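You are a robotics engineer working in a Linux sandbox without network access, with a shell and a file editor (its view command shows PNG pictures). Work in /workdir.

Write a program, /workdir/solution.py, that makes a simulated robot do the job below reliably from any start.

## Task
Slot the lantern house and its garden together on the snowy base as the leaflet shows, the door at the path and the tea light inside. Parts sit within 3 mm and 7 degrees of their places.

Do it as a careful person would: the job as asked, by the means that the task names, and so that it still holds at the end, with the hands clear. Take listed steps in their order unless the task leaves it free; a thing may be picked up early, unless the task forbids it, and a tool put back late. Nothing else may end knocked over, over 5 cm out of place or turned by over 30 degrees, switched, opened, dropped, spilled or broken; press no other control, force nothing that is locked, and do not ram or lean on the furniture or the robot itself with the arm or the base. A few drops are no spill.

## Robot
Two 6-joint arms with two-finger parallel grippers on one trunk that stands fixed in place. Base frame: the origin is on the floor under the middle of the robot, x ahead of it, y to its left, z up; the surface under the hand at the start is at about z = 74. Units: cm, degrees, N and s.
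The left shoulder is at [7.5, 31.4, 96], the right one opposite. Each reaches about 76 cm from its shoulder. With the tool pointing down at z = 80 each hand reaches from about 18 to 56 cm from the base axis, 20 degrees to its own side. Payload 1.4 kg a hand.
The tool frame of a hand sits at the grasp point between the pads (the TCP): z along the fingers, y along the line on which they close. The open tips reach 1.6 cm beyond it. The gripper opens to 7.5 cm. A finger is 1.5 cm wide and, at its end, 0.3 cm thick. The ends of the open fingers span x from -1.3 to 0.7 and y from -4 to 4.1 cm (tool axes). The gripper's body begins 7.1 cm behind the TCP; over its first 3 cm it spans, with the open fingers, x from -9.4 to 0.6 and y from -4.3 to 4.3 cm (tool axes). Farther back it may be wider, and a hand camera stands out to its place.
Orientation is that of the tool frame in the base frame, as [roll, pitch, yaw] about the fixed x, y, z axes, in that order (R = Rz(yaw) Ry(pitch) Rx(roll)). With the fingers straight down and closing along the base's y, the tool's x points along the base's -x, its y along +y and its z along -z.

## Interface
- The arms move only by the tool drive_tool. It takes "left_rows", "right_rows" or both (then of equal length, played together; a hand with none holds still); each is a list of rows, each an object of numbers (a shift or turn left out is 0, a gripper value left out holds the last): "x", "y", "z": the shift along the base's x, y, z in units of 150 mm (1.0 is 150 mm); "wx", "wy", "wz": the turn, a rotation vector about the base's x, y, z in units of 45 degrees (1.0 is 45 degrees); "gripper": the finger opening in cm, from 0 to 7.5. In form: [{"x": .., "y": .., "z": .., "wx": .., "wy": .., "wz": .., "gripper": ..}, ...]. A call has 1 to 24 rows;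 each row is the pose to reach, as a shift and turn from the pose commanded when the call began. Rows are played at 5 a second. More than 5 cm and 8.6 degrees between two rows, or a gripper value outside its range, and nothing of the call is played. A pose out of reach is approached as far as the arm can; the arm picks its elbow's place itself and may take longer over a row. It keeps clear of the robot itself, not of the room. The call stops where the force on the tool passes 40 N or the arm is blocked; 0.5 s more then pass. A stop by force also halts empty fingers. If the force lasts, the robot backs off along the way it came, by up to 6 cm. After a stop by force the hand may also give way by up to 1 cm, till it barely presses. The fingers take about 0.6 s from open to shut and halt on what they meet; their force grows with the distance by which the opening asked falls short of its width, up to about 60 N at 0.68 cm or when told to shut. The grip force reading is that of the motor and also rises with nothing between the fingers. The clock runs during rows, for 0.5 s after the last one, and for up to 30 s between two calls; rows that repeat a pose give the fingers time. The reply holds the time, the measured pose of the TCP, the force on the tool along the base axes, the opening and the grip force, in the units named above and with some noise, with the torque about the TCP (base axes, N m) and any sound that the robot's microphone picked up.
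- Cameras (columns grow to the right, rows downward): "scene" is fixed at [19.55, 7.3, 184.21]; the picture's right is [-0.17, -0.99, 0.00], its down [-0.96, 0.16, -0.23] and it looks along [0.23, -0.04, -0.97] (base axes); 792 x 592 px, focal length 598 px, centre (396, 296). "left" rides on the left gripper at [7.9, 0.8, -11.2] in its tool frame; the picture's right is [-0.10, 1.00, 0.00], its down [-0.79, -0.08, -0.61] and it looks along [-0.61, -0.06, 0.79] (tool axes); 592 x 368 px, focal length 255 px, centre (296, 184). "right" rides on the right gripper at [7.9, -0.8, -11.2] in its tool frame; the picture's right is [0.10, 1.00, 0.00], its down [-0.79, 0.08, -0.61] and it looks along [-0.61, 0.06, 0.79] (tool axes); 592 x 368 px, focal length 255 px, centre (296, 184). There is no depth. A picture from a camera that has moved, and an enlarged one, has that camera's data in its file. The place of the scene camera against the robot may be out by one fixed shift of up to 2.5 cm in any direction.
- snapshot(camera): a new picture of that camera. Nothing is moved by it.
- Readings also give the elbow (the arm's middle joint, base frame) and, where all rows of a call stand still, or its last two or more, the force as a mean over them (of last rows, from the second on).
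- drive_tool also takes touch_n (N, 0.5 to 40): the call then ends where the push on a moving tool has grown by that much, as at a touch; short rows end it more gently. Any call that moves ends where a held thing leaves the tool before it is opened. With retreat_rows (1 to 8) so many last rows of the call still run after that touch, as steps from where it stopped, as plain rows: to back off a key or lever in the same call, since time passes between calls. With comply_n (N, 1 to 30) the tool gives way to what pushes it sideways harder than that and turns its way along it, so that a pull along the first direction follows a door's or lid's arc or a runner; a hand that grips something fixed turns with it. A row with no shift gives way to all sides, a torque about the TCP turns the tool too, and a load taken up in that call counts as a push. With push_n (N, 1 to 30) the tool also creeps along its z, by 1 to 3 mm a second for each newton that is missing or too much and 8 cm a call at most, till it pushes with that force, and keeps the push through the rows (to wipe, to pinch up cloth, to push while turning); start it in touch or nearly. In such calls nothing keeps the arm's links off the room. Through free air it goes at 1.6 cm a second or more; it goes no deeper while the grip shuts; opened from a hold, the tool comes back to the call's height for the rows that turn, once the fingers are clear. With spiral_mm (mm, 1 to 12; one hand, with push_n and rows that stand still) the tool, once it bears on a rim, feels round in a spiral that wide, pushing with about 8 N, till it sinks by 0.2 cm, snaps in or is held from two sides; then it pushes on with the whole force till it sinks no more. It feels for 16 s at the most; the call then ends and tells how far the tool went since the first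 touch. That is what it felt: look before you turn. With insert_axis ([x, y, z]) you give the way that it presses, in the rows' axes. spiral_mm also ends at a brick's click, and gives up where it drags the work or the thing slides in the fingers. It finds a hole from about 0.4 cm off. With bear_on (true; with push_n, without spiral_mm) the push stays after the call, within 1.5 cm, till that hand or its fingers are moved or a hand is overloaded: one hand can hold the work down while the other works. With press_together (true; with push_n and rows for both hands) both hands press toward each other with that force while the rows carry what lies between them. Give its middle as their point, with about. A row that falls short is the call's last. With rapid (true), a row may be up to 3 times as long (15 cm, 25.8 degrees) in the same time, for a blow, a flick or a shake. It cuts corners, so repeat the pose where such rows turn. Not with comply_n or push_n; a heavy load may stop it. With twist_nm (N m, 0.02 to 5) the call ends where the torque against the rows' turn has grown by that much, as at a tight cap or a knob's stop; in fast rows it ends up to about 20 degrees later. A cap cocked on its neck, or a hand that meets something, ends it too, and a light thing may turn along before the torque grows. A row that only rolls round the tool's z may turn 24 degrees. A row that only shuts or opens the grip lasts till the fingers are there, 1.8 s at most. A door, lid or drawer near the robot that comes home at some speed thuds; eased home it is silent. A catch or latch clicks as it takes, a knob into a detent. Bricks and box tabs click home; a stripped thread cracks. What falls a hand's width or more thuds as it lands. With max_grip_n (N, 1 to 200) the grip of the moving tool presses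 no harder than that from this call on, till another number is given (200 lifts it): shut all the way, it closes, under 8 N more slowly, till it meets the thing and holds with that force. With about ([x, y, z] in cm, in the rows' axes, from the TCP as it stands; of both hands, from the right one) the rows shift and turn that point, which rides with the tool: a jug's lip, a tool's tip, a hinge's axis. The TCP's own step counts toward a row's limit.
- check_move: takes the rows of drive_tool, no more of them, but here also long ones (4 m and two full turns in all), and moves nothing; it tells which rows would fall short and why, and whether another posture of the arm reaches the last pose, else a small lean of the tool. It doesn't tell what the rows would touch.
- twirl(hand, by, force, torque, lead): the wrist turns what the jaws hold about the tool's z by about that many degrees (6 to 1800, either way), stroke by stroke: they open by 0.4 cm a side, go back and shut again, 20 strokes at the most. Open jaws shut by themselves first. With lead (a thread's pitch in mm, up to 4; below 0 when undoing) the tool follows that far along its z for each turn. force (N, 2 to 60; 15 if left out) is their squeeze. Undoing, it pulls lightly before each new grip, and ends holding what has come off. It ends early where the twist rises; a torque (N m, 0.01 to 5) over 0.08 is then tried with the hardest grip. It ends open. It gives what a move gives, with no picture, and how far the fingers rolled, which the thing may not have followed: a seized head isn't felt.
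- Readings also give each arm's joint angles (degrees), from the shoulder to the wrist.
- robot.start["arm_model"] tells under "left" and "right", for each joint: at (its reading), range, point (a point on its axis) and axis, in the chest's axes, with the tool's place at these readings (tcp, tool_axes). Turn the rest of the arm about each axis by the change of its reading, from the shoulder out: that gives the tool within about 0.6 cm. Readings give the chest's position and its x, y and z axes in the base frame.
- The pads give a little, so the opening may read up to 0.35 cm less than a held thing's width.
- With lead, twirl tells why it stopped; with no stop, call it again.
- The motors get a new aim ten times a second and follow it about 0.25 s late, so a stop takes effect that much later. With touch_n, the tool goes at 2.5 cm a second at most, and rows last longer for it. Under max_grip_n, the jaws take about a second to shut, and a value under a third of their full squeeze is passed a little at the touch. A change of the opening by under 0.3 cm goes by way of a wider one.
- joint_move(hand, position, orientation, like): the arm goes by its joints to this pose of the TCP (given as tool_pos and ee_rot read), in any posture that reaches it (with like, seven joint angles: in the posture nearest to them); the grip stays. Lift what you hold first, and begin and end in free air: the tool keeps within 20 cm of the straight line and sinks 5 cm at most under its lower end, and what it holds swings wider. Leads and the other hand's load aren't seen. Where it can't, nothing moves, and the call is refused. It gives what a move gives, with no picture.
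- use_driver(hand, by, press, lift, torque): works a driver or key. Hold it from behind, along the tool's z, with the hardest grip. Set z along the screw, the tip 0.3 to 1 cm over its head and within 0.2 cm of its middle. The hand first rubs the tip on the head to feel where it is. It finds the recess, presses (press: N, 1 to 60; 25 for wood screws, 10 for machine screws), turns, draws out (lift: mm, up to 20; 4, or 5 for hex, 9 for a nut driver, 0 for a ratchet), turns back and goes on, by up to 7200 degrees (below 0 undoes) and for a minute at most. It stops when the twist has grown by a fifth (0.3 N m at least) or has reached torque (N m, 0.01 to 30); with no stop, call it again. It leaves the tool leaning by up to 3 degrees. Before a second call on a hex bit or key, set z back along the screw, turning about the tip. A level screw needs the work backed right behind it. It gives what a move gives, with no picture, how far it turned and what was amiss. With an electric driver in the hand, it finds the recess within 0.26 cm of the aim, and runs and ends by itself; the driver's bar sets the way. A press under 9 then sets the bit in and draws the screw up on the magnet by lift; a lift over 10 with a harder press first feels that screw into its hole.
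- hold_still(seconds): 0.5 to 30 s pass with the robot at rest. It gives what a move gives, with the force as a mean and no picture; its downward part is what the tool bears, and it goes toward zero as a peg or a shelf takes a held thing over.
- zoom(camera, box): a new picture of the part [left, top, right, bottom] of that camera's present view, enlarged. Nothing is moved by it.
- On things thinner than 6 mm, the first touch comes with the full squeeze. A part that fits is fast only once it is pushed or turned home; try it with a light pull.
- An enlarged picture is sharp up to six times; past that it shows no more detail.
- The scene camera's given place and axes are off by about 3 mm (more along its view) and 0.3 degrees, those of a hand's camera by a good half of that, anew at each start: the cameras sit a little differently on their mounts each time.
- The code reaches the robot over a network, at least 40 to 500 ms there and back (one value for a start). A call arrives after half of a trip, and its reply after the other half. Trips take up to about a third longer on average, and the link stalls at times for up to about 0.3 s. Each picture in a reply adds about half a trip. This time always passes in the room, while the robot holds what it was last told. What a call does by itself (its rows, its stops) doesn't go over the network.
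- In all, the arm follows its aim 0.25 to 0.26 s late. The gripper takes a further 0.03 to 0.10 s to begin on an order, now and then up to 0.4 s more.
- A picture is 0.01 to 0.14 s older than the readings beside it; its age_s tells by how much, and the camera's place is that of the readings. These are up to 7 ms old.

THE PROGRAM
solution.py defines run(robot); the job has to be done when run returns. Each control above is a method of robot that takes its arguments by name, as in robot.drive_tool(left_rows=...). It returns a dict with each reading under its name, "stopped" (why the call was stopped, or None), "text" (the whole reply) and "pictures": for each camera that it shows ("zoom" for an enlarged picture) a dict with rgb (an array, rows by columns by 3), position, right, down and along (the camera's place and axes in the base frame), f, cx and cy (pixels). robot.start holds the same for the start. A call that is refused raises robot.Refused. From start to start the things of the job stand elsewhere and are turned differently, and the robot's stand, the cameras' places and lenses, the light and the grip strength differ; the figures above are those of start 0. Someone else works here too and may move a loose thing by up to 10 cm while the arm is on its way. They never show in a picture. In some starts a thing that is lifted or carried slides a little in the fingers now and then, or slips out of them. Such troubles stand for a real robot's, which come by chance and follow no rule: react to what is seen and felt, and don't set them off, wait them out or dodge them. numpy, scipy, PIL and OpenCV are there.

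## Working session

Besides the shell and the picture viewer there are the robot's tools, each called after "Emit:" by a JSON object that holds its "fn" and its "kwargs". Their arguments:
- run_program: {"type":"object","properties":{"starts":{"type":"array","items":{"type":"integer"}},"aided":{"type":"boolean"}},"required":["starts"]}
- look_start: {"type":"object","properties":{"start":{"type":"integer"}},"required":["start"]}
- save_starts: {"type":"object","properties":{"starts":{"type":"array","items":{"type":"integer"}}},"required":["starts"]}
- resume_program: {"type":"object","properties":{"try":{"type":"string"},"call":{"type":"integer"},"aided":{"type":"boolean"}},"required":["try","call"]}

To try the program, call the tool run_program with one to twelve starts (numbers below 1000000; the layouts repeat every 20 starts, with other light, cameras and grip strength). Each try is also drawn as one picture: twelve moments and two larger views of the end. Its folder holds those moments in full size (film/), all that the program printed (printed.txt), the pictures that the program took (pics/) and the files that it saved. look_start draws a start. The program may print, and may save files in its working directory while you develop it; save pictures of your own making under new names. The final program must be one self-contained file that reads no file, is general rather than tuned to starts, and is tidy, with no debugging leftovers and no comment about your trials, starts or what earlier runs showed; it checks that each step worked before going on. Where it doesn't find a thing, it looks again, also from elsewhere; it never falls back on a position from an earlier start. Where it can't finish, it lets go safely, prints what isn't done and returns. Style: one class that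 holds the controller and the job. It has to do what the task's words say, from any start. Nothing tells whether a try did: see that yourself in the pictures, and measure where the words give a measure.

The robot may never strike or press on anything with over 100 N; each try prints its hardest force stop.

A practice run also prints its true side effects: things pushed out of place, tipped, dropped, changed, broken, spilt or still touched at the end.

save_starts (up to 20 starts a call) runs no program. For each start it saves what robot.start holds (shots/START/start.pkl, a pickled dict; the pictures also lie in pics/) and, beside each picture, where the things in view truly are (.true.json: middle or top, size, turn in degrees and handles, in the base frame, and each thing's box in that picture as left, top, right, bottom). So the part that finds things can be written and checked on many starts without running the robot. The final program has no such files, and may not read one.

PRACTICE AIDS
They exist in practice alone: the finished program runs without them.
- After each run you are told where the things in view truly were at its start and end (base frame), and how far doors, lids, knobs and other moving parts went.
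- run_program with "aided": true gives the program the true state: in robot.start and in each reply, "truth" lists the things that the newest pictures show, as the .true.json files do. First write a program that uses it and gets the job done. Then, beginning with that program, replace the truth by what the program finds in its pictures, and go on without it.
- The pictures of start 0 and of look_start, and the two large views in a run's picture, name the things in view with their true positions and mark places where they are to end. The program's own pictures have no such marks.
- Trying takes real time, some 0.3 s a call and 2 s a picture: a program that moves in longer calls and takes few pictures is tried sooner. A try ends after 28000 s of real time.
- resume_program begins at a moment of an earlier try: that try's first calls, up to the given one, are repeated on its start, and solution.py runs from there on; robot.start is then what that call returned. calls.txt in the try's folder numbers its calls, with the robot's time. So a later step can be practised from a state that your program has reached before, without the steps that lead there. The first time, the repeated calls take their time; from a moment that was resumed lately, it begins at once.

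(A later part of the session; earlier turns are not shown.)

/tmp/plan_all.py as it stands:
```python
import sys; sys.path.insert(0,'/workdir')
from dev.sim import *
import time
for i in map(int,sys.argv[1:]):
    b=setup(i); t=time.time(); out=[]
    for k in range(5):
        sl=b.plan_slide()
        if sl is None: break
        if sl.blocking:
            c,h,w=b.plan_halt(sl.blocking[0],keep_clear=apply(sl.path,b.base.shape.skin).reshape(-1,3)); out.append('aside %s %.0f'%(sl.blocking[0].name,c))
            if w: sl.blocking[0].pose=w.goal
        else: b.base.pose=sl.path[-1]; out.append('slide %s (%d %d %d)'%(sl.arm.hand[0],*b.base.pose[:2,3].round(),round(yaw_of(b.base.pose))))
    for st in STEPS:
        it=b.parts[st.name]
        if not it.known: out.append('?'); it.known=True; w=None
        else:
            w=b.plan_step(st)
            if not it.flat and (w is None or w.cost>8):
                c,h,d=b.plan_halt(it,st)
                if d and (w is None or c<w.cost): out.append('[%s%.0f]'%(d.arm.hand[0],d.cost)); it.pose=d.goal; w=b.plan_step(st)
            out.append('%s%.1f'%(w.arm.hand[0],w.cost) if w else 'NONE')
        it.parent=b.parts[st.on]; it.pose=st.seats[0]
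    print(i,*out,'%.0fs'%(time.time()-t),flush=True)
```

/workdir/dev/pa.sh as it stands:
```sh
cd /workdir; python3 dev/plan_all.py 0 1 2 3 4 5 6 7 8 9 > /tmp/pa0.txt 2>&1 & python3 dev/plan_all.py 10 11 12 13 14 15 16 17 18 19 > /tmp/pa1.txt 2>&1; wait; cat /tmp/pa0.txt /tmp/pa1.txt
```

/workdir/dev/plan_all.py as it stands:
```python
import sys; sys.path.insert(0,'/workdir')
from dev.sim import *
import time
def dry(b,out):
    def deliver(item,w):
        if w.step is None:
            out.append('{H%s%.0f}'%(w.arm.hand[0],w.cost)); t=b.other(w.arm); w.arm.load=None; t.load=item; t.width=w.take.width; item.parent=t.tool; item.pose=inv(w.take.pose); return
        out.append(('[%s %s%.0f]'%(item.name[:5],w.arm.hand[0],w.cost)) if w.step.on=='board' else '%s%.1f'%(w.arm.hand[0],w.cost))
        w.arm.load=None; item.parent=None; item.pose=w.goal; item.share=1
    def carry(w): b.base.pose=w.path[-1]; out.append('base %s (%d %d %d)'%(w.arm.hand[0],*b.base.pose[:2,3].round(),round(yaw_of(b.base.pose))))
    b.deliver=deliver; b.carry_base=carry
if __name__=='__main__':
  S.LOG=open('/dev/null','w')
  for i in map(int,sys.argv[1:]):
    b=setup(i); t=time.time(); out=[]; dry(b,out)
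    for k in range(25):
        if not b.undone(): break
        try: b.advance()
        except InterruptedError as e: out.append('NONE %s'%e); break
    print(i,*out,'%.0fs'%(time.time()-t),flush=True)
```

```bash
cd /workdir && cat src/e_control.py | head -260
```

```text
# ------------------------------------------------------------------------------- the controller

# What is unknown of each arm: its joints' zeros, their passing play, and the pose of its shoulder.
JOINT_ZEROS, JOINT_PLAY = [1.5, 1.0, 1.5, 3.5, 2.0, 2.0], [0.12, 0.12, 0.18, 0.25, 0.25, 0.15]
SHOULDER_POSE, STAND_POSE, JITTER = [1.2, 0.4, 0.6, 0.4, 0.9, 0.1], [20, 20, 10], np.repeat([0.03, 0.08], 3)
# Hand poses in the robot's frame, for the left side: x, y, z, heading, tilt.
PARK, AGAINST_WALL = (23, 47, 100, 0, 5), (30, 47, 102, 0, 30)
OUTLOOKS = [(26, 22, 100, -25, 0), (42, 20, 100, -10, 10), (30, 20, 99, -70, 0), (36, 12, 98, 45, 10)]
WATCH_POSTS = np.array([(x, y, 98) for x in (22, 30, 38, 46) for y in (2, 14, 26, 38, 50)])
LEAFLET_PLACE = shift(22.5, 0, TABLE_Z)
MEETING_PLACE = (26, -8, 89), (40, 8, 97)
GRIP_FORCE, FULL_FORCE, TOUCH, LET_GO, WIDE = 35, 200, 7, 1.1, 2.2
NO_WAY, PATIENCE = 1e3, 18
FUMBLES = [(0, 0), (0, 0), (0, 0.12), (0, -0.12), (0.12, 0), (-0.12, 0)]


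def cheapest(costs, count):
    """The indices of up to so many of the least costs that are possible at all."""
    return np.argsort(costs)[:min((costs < NO_WAY).sum(), count)]


def cheaper(way, other):
    return other if other.cost < way.cost else way


def lowest(bodies):
    """The height of the lowest point of the bodies, each a shape with a series of poses."""
    return np.min([apply(poses, model.corners)[..., 2].min(1) for model, poses in bodies], 0)


class Builder:
    """Holds the robot, what is known of the things around it, and the job."""

    def __init__(self, robot):
        self.robot, self.reply = robot, robot.start
        self.errors = np.r_[-ARM_REACH, np.zeros(38)]
        self.doubt = np.diag(np.square(STAND_POSE + 2 * (JOINT_ZEROS + JOINT_PLAY + SHOULDER_POSE)))
        self.board, self.trunk = thing('board', board_shape()), thing('trunk', trunk_shape())
        self.leaflet = thing('leaflet', leaflet_shape(), LEAFLET_PLACE)
        self.parts = {item.name: item for item in make_parts()}
        self.base, self.base_placed = self.parts['base'], False
        self.arms = [self.make_arm(hand, 3 + 18 * i) for i, hand in enumerate(SIDE)]
        self.frames = {**self.parts, 'board': self.board}
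        self.update_arms()

    def make_arm(self, hand, first):
        tool = thing(hand + ' hand', hand_shape())
        mount = inv(self.reading(hand)) @ camera_pose(self.reply['pictures'][hand])
        return Record(hand=hand, first=first, tool=tool, mount=mount, camera=thing('camera', None, mount, tool),
                      fingers=[thing('finger', finger_shape(side), parent=tool) for side in (1, -1)],
                      command=self.reading(hand), read=self.reading(hand), skew=np.eye(4), gap=0.0, parked=False,
                      load=None, width=0.0, origin=None, close_ups=[])

    # ---- where the hands truly are

    def reading(self, hand):
        pose = shift(*self.reply[hand + '_tool_pos'])
        pose[:3, :3] = Rotation.from_euler('xyz', self.reply[hand + '_ee_rot'], degrees=True).as_matrix()
        return pose

    @staticmethod
    def arm_errors(arm, errors):
        """The true place of the arm's foot, and what is to be added to its joint readings."""
        own = errors[..., arm.first:arm.first + 18]
        shoulder = shift(SHOULDER_X, SIDE[arm.hand] * SHOULDER_Y, SHOULDER_Z)
        stand = planar(errors[..., 0], errors[..., 1], -BOARD_OVER_FLOOR, errors[..., 2])
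        return stand @ shoulder @ from_vector(own[..., 12:]) @ inv(shoulder), own[..., :6] + own[..., 6:12]

    def true_pose(self, arm, joints, errors=None):
        foot, offsets = self.arm_errors(arm, self.errors if errors is None else errors)
        return foot @ forward(arm.hand, joints + offsets)

    def joints_for(self, arm, poses):
        foot, offsets = self.arm_errors(arm, self.errors)
        return inverse(arm.hand, inv(foot) @ poses, JOINT_LOW[2] + 1 + offsets[2]) - offsets

    def within_limits(self, arm, poses):
        return self.joints_for(arm, poses).clip(JOINT_LOW + 1, JOINT_HIGH - 1)

    def aim(self, arm):
        return self.true_pose(arm, inverse(arm.hand, arm.command))

    def update_arms(self):
        self.trunk.pose = planar(*self.errors[:2], -BOARD_OVER_FLOOR, self.errors[2])
        for arm in self.arms:
            arm.gap = self.reply[arm.hand + '_finger_gap']
            arm.tool.pose = self.true_pose(arm, inverse(arm.hand, arm.read))
            for finger, side in zip(arm.fingers, (1, -1)):
                finger.pose = shift(y=side * arm.gap / 2)

    def sensitivity(self, arm):
        """The predicted pose of the hand and its derivative by the errors."""
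        steps = np.vstack([np.zeros(39), np.eye(39) * 0.01])
        poses = self.true_pose(arm, inverse(arm.hand, arm.read), self.errors + steps)
        return poses[0], to_vector(inv(poses[0]) @ poses[1:]).T / 0.01

    def hand_doubt(self, arm):
        slope = self.sensitivity(arm)[1]
        return slope @ self.doubt @ slope.T + np.diag(JITTER ** 2)

    def learn(self, arm, covariance):
        """Corrects the arm's errors by the pose in which the hand has just been seen (a Kalman step)."""
        before = self.errors
        for _ in range(4):
            (predicted, slope), expected = self.sensitivity(arm), self.hand_doubt(arm)
            miss = to_vector(inv(predicted) @ arm.tool.pose) + slope @ (self.errors - before)
            gain = self.doubt @ slope.T @ np.linalg.inv(expected)
            self.errors = before + gain @ miss
        self.doubt = self.doubt - gain @ (expected - covariance) @ gain.T

    def forget_play(self, arm, distance):
        play, keep = np.arange(arm.first + 6, arm.first + 12), np.ones(39)
        keep[play] = np.exp(-0.1 - distance / 12)
        self.errors, self.doubt = self.errors * keep, self.doubt * np.outer(keep, keep)
        self.doubt[play, play] += (1 - keep[play] ** 2) * np.square(JOINT_PLAY)

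    # ---- moving

    def call(self, arm, rows, **options):
        self.reply = self.robot.drive_tool(**{arm.hand + '_rows': rows}, **options)
        for each in self.arms:
            each.read = self.reading(each.hand) @ each.skew
        self.update_arms()
        return self.reply['stopped']

    def command_after(self, arm, goal, stopped):
        """The pose from which the next call's rows will count."""
        reached = self.reading(arm.hand)
        if "row's line" in stopped:
            line = between(arm.command, goal, np.linspace(0, 1, 400))
            return line[apart(line, reached)[0].argmin()]
        return reached if stopped or 'out of reach' in self.reply['text'] else goal

    def play(self, arm, joints, **options):
        """Drives through these joint angles, at least one row each. Returns why it stopped, if it did."""
        commands = rows_through(arm.hand, np.vstack([inverse(arm.hand, arm.command), joints]))
        self.forget_play(arm, apart(arm.command, commands[-1])[0])
        arm.parked, arm.close_ups = False, []
        for chunk in np.array_split(commands, (len(commands) + 23) // 24):
            steps = np.c_[(chunk - arm.command)[:, :3, 3] / 15, to_vector(chunk @ inv(arm.command))[:, 3:] / 45]
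            stopped = self.call(arm, [dict(zip(('x', 'y', 'z', 'wx', 'wy', 'wz'), row)) for row in steps.tolist()], **options)
            arm.command = self.command_after(arm, chunk[-1], stopped or '')
            if arm.load and (arm.gap < max(arm.width - 0.7, 0.08) or 'left the tool' in (stopped or '')):
                item, arm.load = arm.load, None
                lose(item)
                raise InterruptedError(f'the {item.name} slipped out of the fingers')
            if stopped:
                return stopped
        return None

    def move(self, arm, goal, step=1.0, **options):
        """Goes straight to a true pose, by that many cm a row."""
        start = self.aim(arm)
        return self.play(arm, self.within_limits(arm, between(start, goal, row_shares(start, goal, step, 3 * step))), **options)

    def swing(self, arm, joints):
        """Goes in the joints to these angles; it starts and ends gently, as the links would swing on."""
        start = inverse(arm.hand, arm.command)
        rows = np.arange(len(rows_through(arm.hand, [start, joints])) + 3)
        way = np.cumsum(np.minimum(np.minimum(rows + 1, rows[::-1] + 0.5), 3))
        stopped = self.play(arm, start + np.outer(way / way[-1], joints - start))
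        if stopped and apart(arm.read, forward(arm.hand, joints))[0] > 2.5:
            raise InterruptedError(f'the {arm.hand} arm was stopped on its way')

    def set_fingers(self, arm, opening, force=GRIP_FORCE):
        return self.call(arm, [{'gripper': float(min(opening, 7.5))}], max_grip_n=force)

    def other(self, arm):
        return self.arms[arm is self.arms[0]]

    def holder(self, item):
        return next((arm for arm in self.arms if arm.load is item), None)

    def found(self):
        return [item for item in self.parts.values() if present(item)]

    def landmarks(self):
        return self.found() + [self.board]

    def things(self):
        hands = [piece for arm in self.arms for piece in [arm.tool] + arm.fingers]
        return hands + self.landmarks() + [self.leaflet, self.trunk]

    def obstacles(self, arm):
        return [item for item in self.things() if not rides_on(item, arm.tool)]

    @staticmethod
    def room(bodies, others):
        """The least gap between the bodies and the others or the table."""
        gaps = [clearance(model, poses, other.shape, world(other)) for model, poses in bodies for other in others]
        return np.min(gaps + [lowest(bodies) - TABLE_Z], 0)

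    @staticmethod
    def hand_bodies(arm, poses, gap):
        return [(arm.tool.shape, poses)] + [(finger.shape, poses @ shift(y=side * gap / 2))
                                            for finger, side in zip(arm.fingers, (1, -1))]

    def moving_bodies(self, arm, poses):
        load = [(arm.load.shape, poses @ arm.load.pose)] if arm.load else []
        return self.hand_bodies(arm, poses, arm.gap) + load

    def travel(self, arm, goal, alone=True):
        """Takes the hand over everything in the way to a true pose, or as near to it as the arm reaches."""
        if alone:
            self.park(self.other(arm))
        ends = np.array([self.aim(arm), self.true_pose(arm, self.within_limits(arm, goal))])
        heights = lowest(self.moving_bodies(arm, ends))
        near = norm(ends[0, :2, 3] - ends[1, :2, 3]) < 7 and apart(*ends)[1] < 20
        best = (-np.inf, None)
        for ahead, level in product((0, 9), (0, 10.5, 14.5, 18, 22)[0 if near else 1:]):
            over = self.within_limits(arm, raised(ends, np.maximum(level - heights, 0)))
            bypass = self.within_limits(arm, shift(ahead) @ self.true_pose(arm, over.mean(0)))
            corners = np.array([inverse(arm.hand, arm.command), over[0], bypass if ahead else over[0], over[1],
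                                self.within_limits(arm, goal)])
            poses = self.true_pose(arm, np.vstack([np.linspace(a, b, count) for a, b, count
                                                   in zip(corners, corners[1:], (8, 20 if ahead else 1, 30, 8))]))
            gaps = self.room(self.moving_bodies(arm, poses), self.obstacles(arm))
            need = np.min([gap + 0.15 * apart(end, poses)[0] for gap, end in zip(gaps[[0, -1]], ends)], 0)
            best = max(best, ((gaps - np.minimum(need, 1.8)).min(), corners), key=lambda trial: trial[0])
            if best[0] > -0.3:
                break
        if best[0] < -1.5:
            raise InterruptedError(f'the {arm.hand} hand has no free way')
        for before, corner in zip(best[1], best[1][1:]):
            if abs(corner - before).max() > 0.3:
                self.swing(arm, corner)

    @staticmethod
    def own_side(arm, place):
        """Joint angles for a place of the left hand, or for its mirror image."""
        x, y, z, heading, tilt = place
        return inverse(arm.hand, hand_pose(x, SIDE[arm.hand] * y, z, SIDE[arm.hand] * heading, tilt))

    def park(self, arm):
        if not arm.parked:
            self.travel(arm, self.true_pose(arm, self.own_side(arm, PARK)), alone=False)
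            arm.parked = True

    # ---- looking

    def close_up(self, arm, view, points):
        box = zoom_box(view, points)
        return make_view(self.robot.zoom(camera=arm.hand, box=box)['pictures']['zoom'], arm.camera)

    def picture(self, arm):
        picture = self.robot.snapshot(camera=arm.hand)['pictures'][arm.hand]
        arm.read = camera_pose(picture) @ inv(arm.mount)
        arm.skew = inv(self.reading(arm.hand)) @ arm.read
        self.update_arms()
        return make_view(picture, arm.camera)

    def fit_camera(self, arm):
        """Finds how the camera sits on the hand, from the outline of the fingers."""
        self.set_fingers(arm, 7.5)
        wide = self.picture(arm)
        views = [wide, self.close_up(arm, wide, apply(arm.tool.pose, [(0, -5, 1.6), (0, 5, 1.6)]))]
        things, free = [arm.tool] + arm.fingers, freedom(arm.camera, [0.25] * 3 + [0.2] * 3)
        search(wide, things, arm.fingers, free, 1000)
        refine(views, things, arm.fingers, [free], (8, 4, 3))
```

```bash
cd /workdir && cat src/e_control.py | tail -n +261
```

```text
    def loose_things(self):
        return [item for item in self.found() if not item.parent and not in_rack(item)]

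    def freedom_of(self, item, factor=1):
        """The ways in which the fingers, a slot or the ground leave the item free."""
        holder = self.holder(item)
        if holder:
            by_edges = item.flat and holder.width > PLY
            spread = [0.1, 0.1, 0.1, 1.5, 1.5, 1.5] if by_edges else [0.1, 0, 0.1, 0.15, 1.5, 0.15]
            return freedom(item, factor * np.array(spread), holder.tool.pose @ shift(z=1.2))
        if item is self.base:
            return upright_freedom(item, 0.2 * factor, 0, 0, 0.7 * factor)
        if item.flat and item.parent or in_rack(item):
            return freedom(item, factor * np.array([0.06, 0, 0.12 if item.parent else 0, 1.0, 0.8, 0.5]))
        return upright_freedom(item, 0.2 * factor, 0 if item.parent else 0.1 * factor, 1.5 * factor, 2.0 * factor)

    def agreement(self, arm):
        """The share of the edges that agreed in the last fit, and their amount."""
        agreed, amount = np.sum([(item.share * item.amount, item.amount)
                                 for item in self.landmarks() if item is not arm.load], 0)
        return max(agreed / amount, self.board.share - 0.08) if agreed > 25 else 0, amount

    def register(self, arm, view, loose):
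        """Fits the hand and the loose things to a wide view. Returns the hand's freedom, or None if nothing fits.
        Where there is nothing to see, an arm that is well known goes by its readings."""
        things, wanted, doubt = self.things(), self.landmarks(), self.hand_doubt(arm)
        hand, vagueness = freedom(arm.tool, doubt), np.sqrt(np.trace(doubt[3:, 3:]))
        freedoms = [hand] + [self.freedom_of(item) for item in loose]
        if vagueness > 3:
            fit_board(view, hand)
        start, fits = poses_of(freedoms), []
        for attempt in range(6 if vagueness > 3 else 4):
            if attempt or vagueness > 0.8:
                spread = np.linalg.inv(np.linalg.inv(doubt * 4 ** attempt) + np.diag(np.repeat([1.5, 2.5], 3) ** -2))
                search(view, things, wanted, freedom(arm.tool, spread), 3000)
            hand.covariance = refine([view], things, wanted, freedoms, (8, 4))[:6, :6]
            share, amount = self.agreement(arm)
            if share > 0.72 or amount < 40 and vagueness < 1 and not attempt:
                return hand
            fits.append((share - 0.04 * min(attempt, 2), poses_of(freedoms)))
            restore(start)
        share, poses = max(fits, key=lambda fit: fit[0])
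        if share < (0.6 if vagueness > 1.5 else 0.5):
            self.update_arms()
            return None
        restore(poses)
        hand.covariance = refine([view], things, wanted, freedoms, (4,))[:6, :6]
        return hand

    def look(self, arm, loose, points=None):
        """Takes a picture, and a close-up of the points, and fits the hand's pose and the loose things' to them.
        What the other hand holds is fitted to that hand's last close-up as well.
        Returns the wide view, or None if it shows too little that is known."""
        view, other = self.picture(arm), self.other(arm)
        hand = self.register(arm, view, [item for item in loose if points is None or not item.parent])
        if hand is None:
            return None
        if points is not None:
            things, wanted = self.things(), self.landmarks()
            arm.close_ups, view.enlarged = [self.close_up(arm, view, points)], np.array(zoom_box(view, points))
            views = [each for each in other.close_ups if among(other.load, loose) and not edge_on(each, other.load)]
            views += [view] + arm.close_ups
            hand.covariance = refine(views, things, wanted, [hand] + [self.freedom_of(item) for item in loose])[:6, :6]
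            for item in loose:
                if item.share < 0.65 and item.amount > 20 and not edge_on(view, item):
                    self.look_harder(views, item)
            view.enlarged = None
        self.learn(arm, hand.covariance)
        return view

    def look_harder(self, views, item):
        """Tries whether the item fits better a little way off."""
        best = (evidence(item) + 0.15 * item.amount, item.pose, item.share, item.amount)
        start = item.pose
        for factor in (3, 7):
            item.pose = start
            search(views[-1], self.things(), [item], self.freedom_of(item, factor), 1000)
            refine(views, self.things(), [item], [self.freedom_of(item, 2)])
            if item.share > (MISFITS if self.holder(item) else FITS):
                best = max(best, (evidence(item), item.pose, item.share, item.amount), key=lambda fit: fit[0])
        _, item.pose, item.share, item.amount = best

    def check(self, arm, loose, points):
        """A close look that must find the first of the loose things in place."""
        if self.look(arm, loose, points) is None:
            raise InterruptedError(f'the {arm.hand} camera did not find its bearings')
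        if loose and missing(loose[0]) and not self.holder(loose[0]):
            lose(loose[0])
            raise InterruptedError(f'the {loose[0].name} is not where it was')

    def vantage(self, arm, item, pose):
        """The hand pose from which the camera best sees the face of the item at this pose."""
        points, busy = apply(pose, item.shape.skin[::4]), self.other(arm)
        spots = apply(self.trunk.pose, WATCH_POSTS * (1, SIDE[arm.hand], 1))
        wrist = apply(inv(self.trunk.pose) @ busy.tool.pose, [(0, 0, 0), (-4, 0, -20), (8, 0, -12)])
        aside = SIDE[arm.hand] * (apply(inv(self.trunk.pose), spots)[:, None, 1] - wrist[:, 1])
        spots = spots[aside.min(1) > min(16, aside.min(1).max() - 1)]
        ways = points.mean(0) - spots
        headings = np.degrees(np.arctan2(ways[:, 1], ways[:, 0]))[:, None] + np.repeat([-30, -15, 0, 15, 30], 5)
        posts = hand_pose(*spots.T[..., None], headings, np.tile([0, 10, 20, 32, 45], 5))
        seen = apply(inv(posts @ arm.camera.pose), points.mean(0)[None])[..., 0, :]
        off_centre = norm((seen[..., :2] / seen[..., 2:] - (0, -0.38)) / (0.8, 0.25), axis=-1)
        costs = self.reach_cost(arm, posts, 0) / 20 + off_centre ** 4 / 20
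        screens, best = [each for each in self.obstacles(arm) if each is not item], []
        for post, cost in zip(posts[np.arange(len(posts)), costs.argmin(1)], costs.min(1)):
            view = Record(camera=thing('camera', pose=post @ arm.camera.pose), f=1.0, centre=np.zeros(2))
            way = points.mean(0) - view.camera.pose[:3, 3]
            free = cast(view, screens, project(view, points))[0] > apply(inv(view.camera.pose), points)[:, 2] - 0.3
            facing = min(abs(way @ pose[:3, 1]) / norm(way), 0.6) if item.flat or item.twin == 180 else 0.6
            best.append((free.mean() * facing - norm(way) / 300 - cost, post))
        return max(best, key=lambda trial: trial[0])[1]

    def watch(self, arm, item, pose):
        """Brings this hand to where it sees the item at this pose."""
        self.travel(arm, self.vantage(arm, item, pose), alone=False)
        self.clear_view(arm)

    def clear_view(self, arm):
        if not arm.load and arm.gap < 7:
            self.set_fingers(arm, 7.5)

    def on_table(self, points):
        before_leaflet = apply(inv(self.leaflet.pose), points)
        return inside(points, TABLE) & ((before_leaflet[:, 0] < 0.5) | (abs(before_leaflet[:, 1]) > 21))

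    def over_base(self, points):
        return (abs(apply(inv(world(self.base)), points)[:, :2]) < self.base.shape.high[:2]).all(1) & self.base.known

    def on_sight_line(self, view, item, spot, rest):
        """The item in a rest and in all its turns, on the base or the ground, where the camera sees it at the spot."""
        pixel, lain = project(view, spot[None]), resting(item.shape, rest)
        height = apply(lain, [item.shape.centre])[0, 2]
        floor = BASE_HEIGHT if self.over_base(on_level(view, pixel, BASE_HEIGHT + height))[0] else ground(spot)
        return list(planar(*on_level(view, pixel, floor + height)[0, :2], floor, np.array(item.turns)) @ lain)

    def find_again(self, arm, view, item):
        """Tries whether a lost thing is where it was, in its rack or in its seat."""
        last = item.pose
        seats = [(each.seats[0], self.frames[each.on]) for each in STEPS if each.name == item.name]
        for item.pose, item.parent in [(last, None)] + [(item.rack, None)] * item.flat + seats:
            item.known = True
            if present(item) and inside(project(view, [middle(item)])[0], np.outer((0, 1), view.size), 15):
                if self.look(arm, [item], corners_of(item)) and item.share > FOUND and item.amount > 45:
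                    return
        item.pose, item.parent, item.known = last, None, False

    def detect(self, arm, view, item):
        """Searches the present view for a thing whose place is not known."""
        others, last, thorough = self.things(), item.pose, item.seen or len(item.turns) == 1
        spots, areas = sightings(view, others, item, [each for each in others if not among(each, self.landmarks())])
        nearness = 1 / (1 + item.seen * (norm(spots - middle(item), axis=1) / 12) ** 2)
        spots = spots[np.argsort(-areas * nearness)]
        for spot in spots[self.on_table(spots)][:3]:
            views = [view]
            if item is not self.base:
                views.append(self.close_up(arm, view, spot + 0.8 * max(item.shape.size) * AROUND))
            for rests, rise, rock in [(item.rests, 0.2, item.rock), (item.rests + item.tumbles, 0.6, 12)][:1 + thorough]:
                poses = [pose for rest in rests for pose in self.on_sight_line(view, item, spot, rest)]
                recognise(views, others + [item], item, poses, rise, rock * (item is not self.base))
                if item.share > FOUND and item.amount > 45:
                    item.known = item.seen = True
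                    return
        item.pose = last

    def level_base(self):
        self.base.pose = planar(*self.base.pose[:2, 3], BASE_HEIGHT, yaw_of(self.base.pose))

    def review(self, step):
        """Judges whether the part was last seen in its place; if so, it rides on what carries it from now on."""
        item, on = self.parts[step.name], self.frames[step.on]
        pose, centre = inv(world(on)) @ world(item), [item.shape.centre]
        offset = norm(apply(step.seats, centre)[:, 0] - apply(pose, centre), axis=1)
        angle = apart(step.seats, pose)[1] if len(item.turns) > 1 else tilt_of(pose)
        fits = (offset < min(step.tolerance + 0.04 * max(item.placings - 1, 0), 0.42)) & (angle < 6.5)
        item.pose, item.parent = (pose, on) if fits.any() else (world(item), None)
        if missing(item):
            lose(item)

    def take_stock(self, arm, view):
        """Gives up things that are no longer where they were, and searches the view for those that aren't known."""
        for item in self.parts.values():
            walled_in = item.name == 'tea light' and item.parent
            if present(item) and item.share < MISFITS and item.amount > 12 and not (walled_in or self.holder(item)):
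                if self.look(arm, [item], corners_of(item)) and missing(item):
                    lose(item)
        for item in self.parts.values():
            if not item.known:
                if item.seen:
                    self.find_again(arm, view, item)
                if not item.known:
                    self.detect(arm, view, item)
                if item.known and item is self.base:
                    self.level_base()
                    self.base_placed = False
                elif item.known and self.base.known:
                    self.review(STEP_OF[item.name])
            if item.known and unsure(item) and item.amount > 12:
                compare_twin(self.close_up(arm, view, corners_of(item)), self.things(), item)

    def find_leaflet(self, view):
        search(view, self.things(), [self.leaflet], freedom(self.leaflet, [1.5, 4, 0, 0, 0, 7]), 2000)
        refine([view], self.things(), [self.leaflet], [freedom(self.leaflet, [1, 1, 0, 0, 0, 2])])
        if evidence(self.leaflet) < 8 or abs(self.leaflet.pose[0, 3] - LEAFLET_PLACE[0, 3]) > 5:
            self.leaflet.pose = LEAFLET_PLACE

    def outlooks(self):
        """Arms with poses to look from: toward where things were lost, and then over the whole table."""
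        for item in self.parts.values():
            side = np.sign((inv(self.trunk.pose) @ world(item))[1, 3])
            for arm in sorted(self.arms, key=lambda each: -side * SIDE[each.hand]):
                if item.seen and not item.known:
                    self.park(self.other(arm))
                    yield arm, self.vantage(arm, item, lying(item, middle(item), 0, item.rests[0]))
        for place in OUTLOOKS:
            for arm in self.arms:
                aside = RANDOM.uniform(-1, 1, 5) * (3, 5, 1, 12, 4) * self.base_placed
                yield arm, self.true_pose(arm, self.own_side(arm, place + aside))

    def survey(self, least=2):
        """Looks over the table from at least so many places, and on till every part has been found."""
        for count, (arm, pose) in enumerate(self.outlooks(), 1):
            self.travel(arm, pose)
            self.clear_view(arm)
            view = self.look(arm, self.loose_things())
            if view is None:
                self.doubt[:3, :3] += np.diag([2.0, 2.0, 3.0]) ** 2
                continue
            if self.leaflet.pose is LEAFLET_PLACE:
                self.find_leaflet(view)
            self.take_stock(arm, view)
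            if count >= least and all(item.known and not unsure(item) for item in self.parts.values()):
                return

    def get_ready(self):
        """Spreads the arms, and finds how the cameras sit."""
        for arm in self.arms:
            self.swing(arm, np.r_[self.own_side(arm, PARK)[0], inverse(arm.hand, arm.command)[1:]])
        for arm in self.arms:
            self.swing(arm, self.own_side(arm, AGAINST_WALL))
            self.fit_camera(arm)
```

```bash
cd /workdir && export OMP_NUM_THREADS=1 && time bash dev/pa.sh | cut -c1-220 | tail -24
```

```text
0 base l (-6 -2 90) {Hl21} r2.8 l0.6 l0.6 l1.1 l1.7 r2.3 [chimn r8] r2.4 l0.8 l1.0 r3.0 l5.0 l1.0 l1.3 24s
1 base r (-8 -2 135) l4.3 l0.7 l0.6 r0.8 r0.8 r1.0 l1.6 l2.1 l1.1 r2.1 r2.6 l0.8 l0.9 11s
2 base l (-4 -4 -30) l2.0 l0.9 l0.7 r0.8 r1.0 r1.2 r2.2 l1.1 l1.4 r2.1 r2.4 l0.9 l0.6 13s
3 base l (0 -6 -15) l2.3 l2.4 l0.9 l0.9 l1.3 r1.6 r1.2 l1.2 l1.0 r2.2 r3.3 l0.7 l0.5 11s
4 base l (-8 0 120) l3.1 l0.7 l0.6 r1.0 r1.2 r1.3 l1.4 l0.8 l1.0 r2.3 r5.0 l0.8 l0.9 10s
5 base l (-8 -2 105) l5.8 l0.7 l0.6 r1.0 r1.3 [roof r3] r1.4 r1.8 l1.0 l1.0 r2.2 r5.2 l1.0 l1.3 9s
6 [roof r1] base l (-6 -2 150) l2.2 l0.8 l0.6 r1.0 r0.9 r1.1 l4.1 l0.8 l1.2 r2.8 r3.5 l0.7 l0.6 16s
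7 base l (-8 -2 90) l2.0 l0.8 l0.6 l0.8 l0.9 r4.3 r1.0 l0.6 l1.0 r2.1 l3.0 l0.6 l0.6 12s
8 base l (-6 2 -120) l4.1 l0.6 l0.6 l0.8 l0.8 r3.1 l1.4 l0.6 l0.6 l4.0 l2.5 l0.6 l0.6 12s
9 [chimn l3] base l (-8 -2 135) l3.4 l0.7 l0.7 r1.5 r1.4 r5.4 l2.6 l2.8 l1.1 r3.8 r4.1 l5.4 l2.7 19s
10 base l (-6 0 75) l2.1 l0.9 l0.6 l0.7 l0.8 r0.9 [chimn r3] l0.8 l0.5 l0.6 r2.0 l2.8 l0.6 l0.5 15s
11 l2.1 l0.8 l0.6 l0.8 r0.9 r0.9 r1.2 l0.7 l1.1 l5.0 r2.2 l0.6 l0.5 7s
12 l2.1 l0.9 l0.7 r0.9 r0.8 r0.8 [chimn r10] r6.5 l2.2 l1.0 r2.4 r2.4 l0.7 l0.6 8s
13 base r (-8 2 135) l3.2 l0.6 l0.6 r1.0 r1.0 r1.8 l1.0 l2.2 l1.1 r3.2 r4.0 l1.0 l1.2 12s
14 base l (-8 0 120) l3.8 l0.7 l0.6 r0.7 r0.8 r1.7 [chimn r8] r6.5 l1.0 l1.1 r2.0 r3.6 l0.9 l0.8 14s
15 base l (-6 -2 -75) l2.1 l0.9 l0.7 l0.9 r1.0 r1.1 l1.0 l1.1 l0.7 r4.4 r2.2 l0.6 l0.5 13s
16 base l (-8 -2 135) l2.4 l0.7 l0.6 r0.8 r0.9 r1.9 l3.1 l0.8 l1.1 r2.1 r3.5 l0.7 l0.7 12s
17 base l (-6 2 -45) l3.2 l0.7 l0.7 l1.5 l2.6 r7.3 NONE no hand can bring the chimney to its place 13s
18 [chimn r1] base l (-8 0 120) l2.8 l0.6 l0.6 r0.9 r1.0 r1.2 r1.3 l2.2 l1.0 r2.2 r4.1 l1.2 l1.3 17s
19 base l (2 -6 -30) l1.9 l1.9 l0.9 l1.0 r1.3 r1.3 l0.9 l1.2 l1.2 r2.6 r2.7 l0.7 l0.6 13s
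real	2m19.743s
user	4m20.531s
sys	0m6.628s
```

```bash
cd /workdir && cat src/f_handling.py | head -250
```

```text
    # ---- planning

    def reach_cost(self, arm, poses, rise):
        """What it costs to reach these poses and to rise from them, by the joints' limits and the hand's tilt."""
        joints = self.joints_for(arm, np.stack([poses, raised(poses, rise)]))
        margin = joint_margin(joints).min(0)
        tilt = ((180 - tilt_of(poses)) / 42) ** 2 * np.where(poses[..., 2, 0] > 0, 2, 1)
        return np.where(margin > 3, 10 / np.maximum(margin, 3) + tilt, NO_WAY)

    def reach_costs(self, poses, rise):
        return np.array([self.reach_cost(arm, poses, rise) for arm in self.arms])

    def surroundings(self, item):
        return [other for other in self.landmarks() + [self.leaflet, self.trunk] if other is not item]

    def room_cost(self, poses, opening, others):
        """What it costs to have an open hand at these poses, by how near it comes to the others."""
        gap = self.room(self.hand_bodies(self.arms[0], poses, opening), others)
        return np.where(gap > 0.1, 2 * np.maximum(1 - gap, 0) ** 2, NO_WAY)

    def with_room(self, item, costs, poses, openings, enough=40):
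        """Adds the cost of the room to each arm's costs, from the cheapest on till enough are possible."""
        least, room = costs.min(0).ravel(), np.full(costs[0].size, NO_WAY)
        poses, openings = poses.reshape(-1, 4, 4), np.broadcast_to(openings, costs[0].shape).ravel()
        rank = least.reshape(-1, costs.shape[-1]).argsort(0).argsort(0).ravel()
        order = np.argsort(least + 2 * rank)[:min((least < NO_WAY).sum(), 800)]
        for first in range(0, len(order), 80):
            some = order[first:first + 80]
            room[some] = self.room_cost(poses[some], openings[some], self.surroundings(item))
            if (room < NO_WAY).sum() >= enough:
                break
        return costs + room.reshape(costs[0].shape)

    def holds_at(self, item, grasps, pose):
        """The grasps, with what each costs each arm where the item lies at this pose."""
        picks = pose @ grasps.pose
        return grasps, self.with_room(item, grasps.cost + self.reach_costs(picks, 3), picks, grasps.opening, 200)

    def holds_now(self, item, grasps):
        holder = self.holder(item)
        if holder is None:
            return self.holds_at(item, grasps, world(item))
        return (np.rec.array([(inv(item.pose), holder.width, holder.width + LET_GO, 0, False)], GRASP),
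                np.array([[0.0 if arm is holder else NO_WAY] for arm in self.arms]))

    def seat_costs(self, step, grasps, costs, enough=40):
        """The step's goals, and the cost of reaching them for each arm, goal and grasp."""
        goals = world(self.frames[step.on]) @ step.seats
        puts = goals[:, None] @ grasps.pose
        costs = costs[..., None, :] + self.reach_costs(puts, step.entry + 1.5)
        return goals, self.with_room(self.parts[step.name], costs, puts, grasps.width + LET_GO, enough)

    def onward_costs(self, step, grasps):
        """What the step costs each arm once it holds the part with each of the grasps."""
        return self.seat_costs(step, grasps, grasps.cost, 200)[1].min(1)

    def plan(self, step, holds):
        """The cheapest way to do the step with one of these holds; it costs NO_WAY or more if there is none."""
        goals, costs = self.seat_costs(step, *holds)
        hand, goal, grasp = np.unravel_index(costs.argmin(), costs.shape)
        return Record(cost=costs.min(), step=step, arm=self.arms[hand], grasp=holds[0][grasp], goal=goals[goal])

    def free_spots(self, item, keep_clear=NO_POINTS):
        """Level places on the board or the table with room round them, the handiest first."""
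        spots = np.mgrid[-27:16:3, -45:40:3, :1].reshape(3, -1).T.astype(float)
        radius = norm(np.sort(item.shape.size)[1:]) / 2
        taken = np.vstack([apply(world(other), other.shape.skin) for other in self.found() if other is not item]
                          + [RACK_POINTS, keep_clear])
        room = KDTree(taken[:, :2]).query(spots[:, :2])[0] - radius
        level = abs((abs(spots[:, :2]) - BOARD_HALF).max(1)) > radius
        ahead = apply(inv(self.trunk.pose), spots)
        good = (room > 1.5) & level & ~self.over_base(spots) & (ahead[:, 0] > 21 + radius)
        good &= inside(spots, SAFE_GROUND, radius) & self.on_table(spots)
        order = np.argsort(norm(ahead[:, :2] - (34, 0), axis=1) / 6 - np.minimum(room, 5))
        return spots[order[good[order]], :2]

    def cheapest_at(self, poses, grasps, costs):
        """For each pose of an item, the least cost of reaching it with one of the grasps that the costs allow."""
        totals = [np.full(len(poses), NO_WAY)]
        for arm, own in zip(self.arms, costs):
            for grasp in cheapest(own, 60):
                hands = poses @ grasps.pose[grasp]
                sunk = lowest(self.hand_bodies(arm, hands, grasps.opening[grasp])) < ground(poses[:, :3, 3])
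                totals.append(own[grasp] + self.reach_cost(arm, hands, 3) + NO_WAY * sunk)
        return np.min(totals, 0)

    def plan_halt(self, item, holds, onward=None, keep_clear=NO_POINTS):
        """A way to set the item down in its rack or at a free spot, from which the onward step can be done."""
        if item.flat:
            return self.plan(step(item.name, item.rack, ALONG, 0.8, on='board'), holds)
        leans = not item.parent and apart(world(item), settled(item))[1] > 12
        poses = np.array([lying(item, spot, yaw, rest) for spot in self.free_spots(item, keep_clear)[:60:2]
                          for rest in item.rests + [item.pose] * int(leans) for yaw in range(0, 360, 30)]).reshape(-1, 4, 4)
        costs, best = self.cheapest_at(poses, *holds), Record(cost=NO_WAY)
        if onward:
            costs += self.cheapest_at(poses, item.grasps, self.onward_costs(onward, item.grasps))
        for count, index in enumerate(cheapest(costs, 300)):
            if costs[index] + count / 20 >= best.cost:
                break
            way = self.plan(step(item.name, poses[index], [0], 0.2, on='board'), holds)
            if onward and way.cost < best.cost:
                way.cost += self.plan(onward, self.holds_at(item, item.grasps, way.goal)).cost
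            best = cheaper(best, way)
        return best

    def plan_halts(self, item, holds):
        """A way to stand the item upright at a free spot, or to a halt from which that can be done."""
        places = [lying(item, spot, 0, item.rests[0]) for spot in self.free_spots(item)[:40:4]]
        if not places:
            return Record(cost=NO_WAY)
        stand = step(item.name, np.array(places), ALL_ROUND[::2], 0.2, on='board')
        way = self.plan(stand, holds) if tilt_of(world(item)) > 45 else Record(cost=NO_WAY)
        return way if way.cost < NO_WAY else self.plan_halt(item, holds, stand)

    def meeting_cost(self, arm, poses):
        """What it costs to have the hand here and to back off; the camera should have the board in view."""
        costs = np.maximum(self.reach_cost(arm, poses, 0), self.reach_cost(arm, poses @ shift(z=-6), 0))
        return costs + 6 * np.maximum((poses @ arm.camera.pose)[..., 2, 2] + 0.7, 0)

    def plan_handover(self, item, holds, takes, onward):
        """A way to pass the item to the other hand, for which each of the takes has these onward costs."""
        places = apply(self.trunk.pose, RANDOM.uniform(*MEETING_PLACE, (2500, 3)))
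        turns = Rotation.from_quat(RANDOM.normal(size=(len(places), 4))).as_rotvec(degrees=True)
        poses, best = from_vector(np.c_[places, turns]) @ shift(*-item.shape.centre), Record(cost=NO_WAY)
        others, backs = self.surroundings(item), shift(z=np.array([0, -2.5, -6]))
        poses = poses[self.room([(item.shape, poses)], others) > 2.5]
        for giver, giving, taking in zip(self.arms, holds[1], onward[::-1]):
            some = cheapest(taking, 60)
            if not len(some) or giving.min() >= NO_WAY:
                continue
            taking, some = taking[some] + self.meeting_cost(self.other(giver), poses[:, None] @ takes.pose[some]), takes[some]
            for index in cheapest(giving, 12):
                give = holds[0][index]
                costs = taking + giving[index] + self.meeting_cost(giver, poses @ give.pose)[:, None]
                costs += self.passing_cost(give, some)
                for pose, take in zip(*np.unravel_index(cheapest(costs.ravel(), 20), costs.shape)):
                    hands = poses[pose] @ np.concatenate([give.pose @ backs, some.pose[take] @ backs])
                    if costs[pose, take] < best.cost and self.room(self.hand_bodies(giver, hands, 7.5), others).min() > 1.5:
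                        best = Record(cost=costs[pose, take], step=None, arm=giver, grasp=give, goal=poses[pose], take=some[take])
        return best

    def passing_cost(self, give, takes):
        """What it costs to bring one hand to each of the takes while the other holds on, and to take that one away."""
        aloft, arm, gaps = shift(z=100), self.arms[0], []
        for out, back in ((0, 0), (0, 2.5), (0, 6), (2.5, 0)):
            giver = [thing('hand', *body) for body in self.hand_bodies(arm, aloft @ give.pose @ shift(z=-out), give.width + 0.5)]
            gaps.append(self.room(self.hand_bodies(arm, aloft @ takes.pose @ shift(z=-back), takes.width + WIDE), giver))
        gap = np.min(gaps, 0)
        return np.where(gap > 0.3, 3 * np.maximum(1.5 - gap, 0) ** 2, NO_WAY)

    def plan_route(self, goal):
        """The way to do a step, or else the first leg of a way round, by halts or by the other hand."""
        item = self.parts[goal.name]
        for grasps in (item.grasps, item.all_grasps):
            holds = self.holds_now(item, grasps)
            way = self.plan(goal, holds)
            if not item.flat and way.cost > 8:
                way = cheaper(way, self.plan_halt(item, holds, goal))
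            if not item.flat and way.cost >= NO_WAY:
                way = self.plan_halts(item, holds)
            if way.cost < NO_WAY:
                return way
        way = self.plan_handover(item, holds, item.grasps, self.onward_costs(goal, item.grasps))
        if way.cost >= NO_WAY:
            spare = item.all_grasps[~item.all_grasps.low]
            way = self.plan_handover(item, holds, spare, spare.cost + RANDOM.uniform(0, 4, (2, len(spare))))
        return way

    def rehearse(self, pose):
        """The cost of the whole building with the base at this pose, and the things that it would shut in."""
        before, total, shut_in = [(item, item.pose, item.parent) for item in self.parts.values()], 0, []
        self.base.pose = pose
        for each in STEPS:
            item = self.parts[each.name]
            holds = self.holds_now(item, item.grasps)
            cost = self.plan(each, holds).cost
            if cost > 8 and not item.flat:
                shut_in += [item] * bool(holds[1].min() >= NO_WAY)
                cost = min(cost, self.onward_costs(each, item.grasps).min() + 4)
            total += min(cost, 30)
            item.pose, item.parent = each.seats[0], self.frames[each.on]
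        for item, pose, parent in before:
            item.pose, item.parent = pose, parent
        return total, shut_in

    def base_costs(self, poses):
        """How hard the building is to reach with the base at each of these poses."""
        total = np.zeros(len(poses))
        for each in STEPS[1:]:
            item, costs = self.parts[each.name], []
            seats = (poses if each.on == 'base' else poses @ ROOF_SEAT)[:, None] @ each.seats
            for arm in self.arms:
                picks = item.grasps.cost + (self.reach_cost(arm, item.pose @ item.grasps.pose, 3) if item.flat else 0)
                some = np.argsort(picks)[:10]
                puts = self.reach_cost(arm, seats[:, :, None] @ item.grasps.pose[some], each.entry + 1.5)
                costs.append((puts + picks[some]).min((1, 2)))
            total += np.minimum(np.min(costs, 0), 30)
        return total

    def sweeps(self, path, points):
        """Whether the base comes too near to the points along this path."""
        gaps = (abs(apply(inv(path), points)[..., :2]) - self.base.shape.high[:2]).max(2).min(1)
        return gaps.min() < min(1.0, gaps[0] - 0.05) or gaps[-1] < 1.0

    def plan_asides(self, items, path):
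        """Ways to move the items clear of the base along this path."""
        swept = np.vstack([apply(path, self.base.shape.skin * grow).reshape(-1, 3) for grow in (1, (1.25, 1.35, 1))])
        return [self.plan_halt(item, self.holds_now(item, item.all_grasps), keep_clear=swept) for item in items]

    def plan_base(self):
        """Where the base is best built on, how to carry it there, and how to move things out of the way first."""
        grid = np.mgrid[-8:5:2, -6:5:2, 0:360:15].reshape(3, -1)
        goals = planar(grid[0], grid[1], BASE_HEIGHT, grid[2])
        slots = apply(goals, [(x, y, 0) for x, y, _ in SLOTS.values()])
        ahead = apply(inv(self.trunk.pose) @ goals, self.base.shape.corners)[..., 0].min(1)
        goals = goals[(abs(slots[..., 0]).max(1) < BOARD_HALF[0] - 1) & (ahead > 22)]
        distance, angle = apart(self.base.pose, goals)
        efforts, (limit, shut_in), trials = 2 + distance / 15 + angle / 120, self.rehearse(self.base.pose), 0
        best, grasps = Record(arm=None, path=self.base.pose[None], asides=[], shut_in=shut_in), self.base.grasps
        fixed = np.vstack([RACK_POINTS] + [corners_of(item) for item in self.found() if in_rack(item)])
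        for guess, effort, goal in sorted(zip(self.base_costs(goals) + efforts, efforts, goals), key=lambda trial: trial[0]):
            if guess >= limit or trials >= (8 if limit < 40 else 20):
                break
            path = between(self.base.pose, goal, np.linspace(0, 1, 13))
            if self.sweeps(path, fixed):
                continue
            blocking = [item for item in self.loose_things() if item is not self.base and self.sweeps(path, corners_of(item))]
            reach = (grasps.cost + self.reach_costs(path[:, None] @ grasps.pose, 3).max(1)) / 2 + 3 * len(blocking) + effort
            if guess + reach.min() - effort >= limit:
                continue
            (cost, shut_in), trials = self.rehearse(goal), trials + 1
            for hand, index in zip(*np.unravel_index(cheapest(reach.ravel(), 20), reach.shape)):
                hands, others = path @ grasps.pose[index], self.surroundings(self.base)
                if cost + reach[hand, index] < limit and self.room_cost(hands, grasps.opening[index], others).max() < NO_WAY:
                    asides = self.plan_asides(blocking, path)
                    if all(aside.cost < NO_WAY for aside in asides):
                        limit = cost + reach[hand, index]
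                        best = Record(arm=self.arms[hand], grasp=grasps[index], path=path, asides=asides, shut_in=shut_in)
                    break
        best.asides += [aside for aside in self.plan_asides(best.shut_in, best.path) if aside.cost < NO_WAY]
        return best

    # ---- handling

    def settle(self, arm, goal):
        """Makes up for the hand's miss of a pose. It arrives from above, so the joints rub as in the descent to come."""
        start = self.aim(arm)
        aim = tidy(goal @ inv(arm.tool.pose) @ start)
        way = [between(start, raised(aim, 0.7), row_shares(start, raised(aim, 0.7), 1.0, 3)), raised(aim, [0.7, 0.35, 0])]
```

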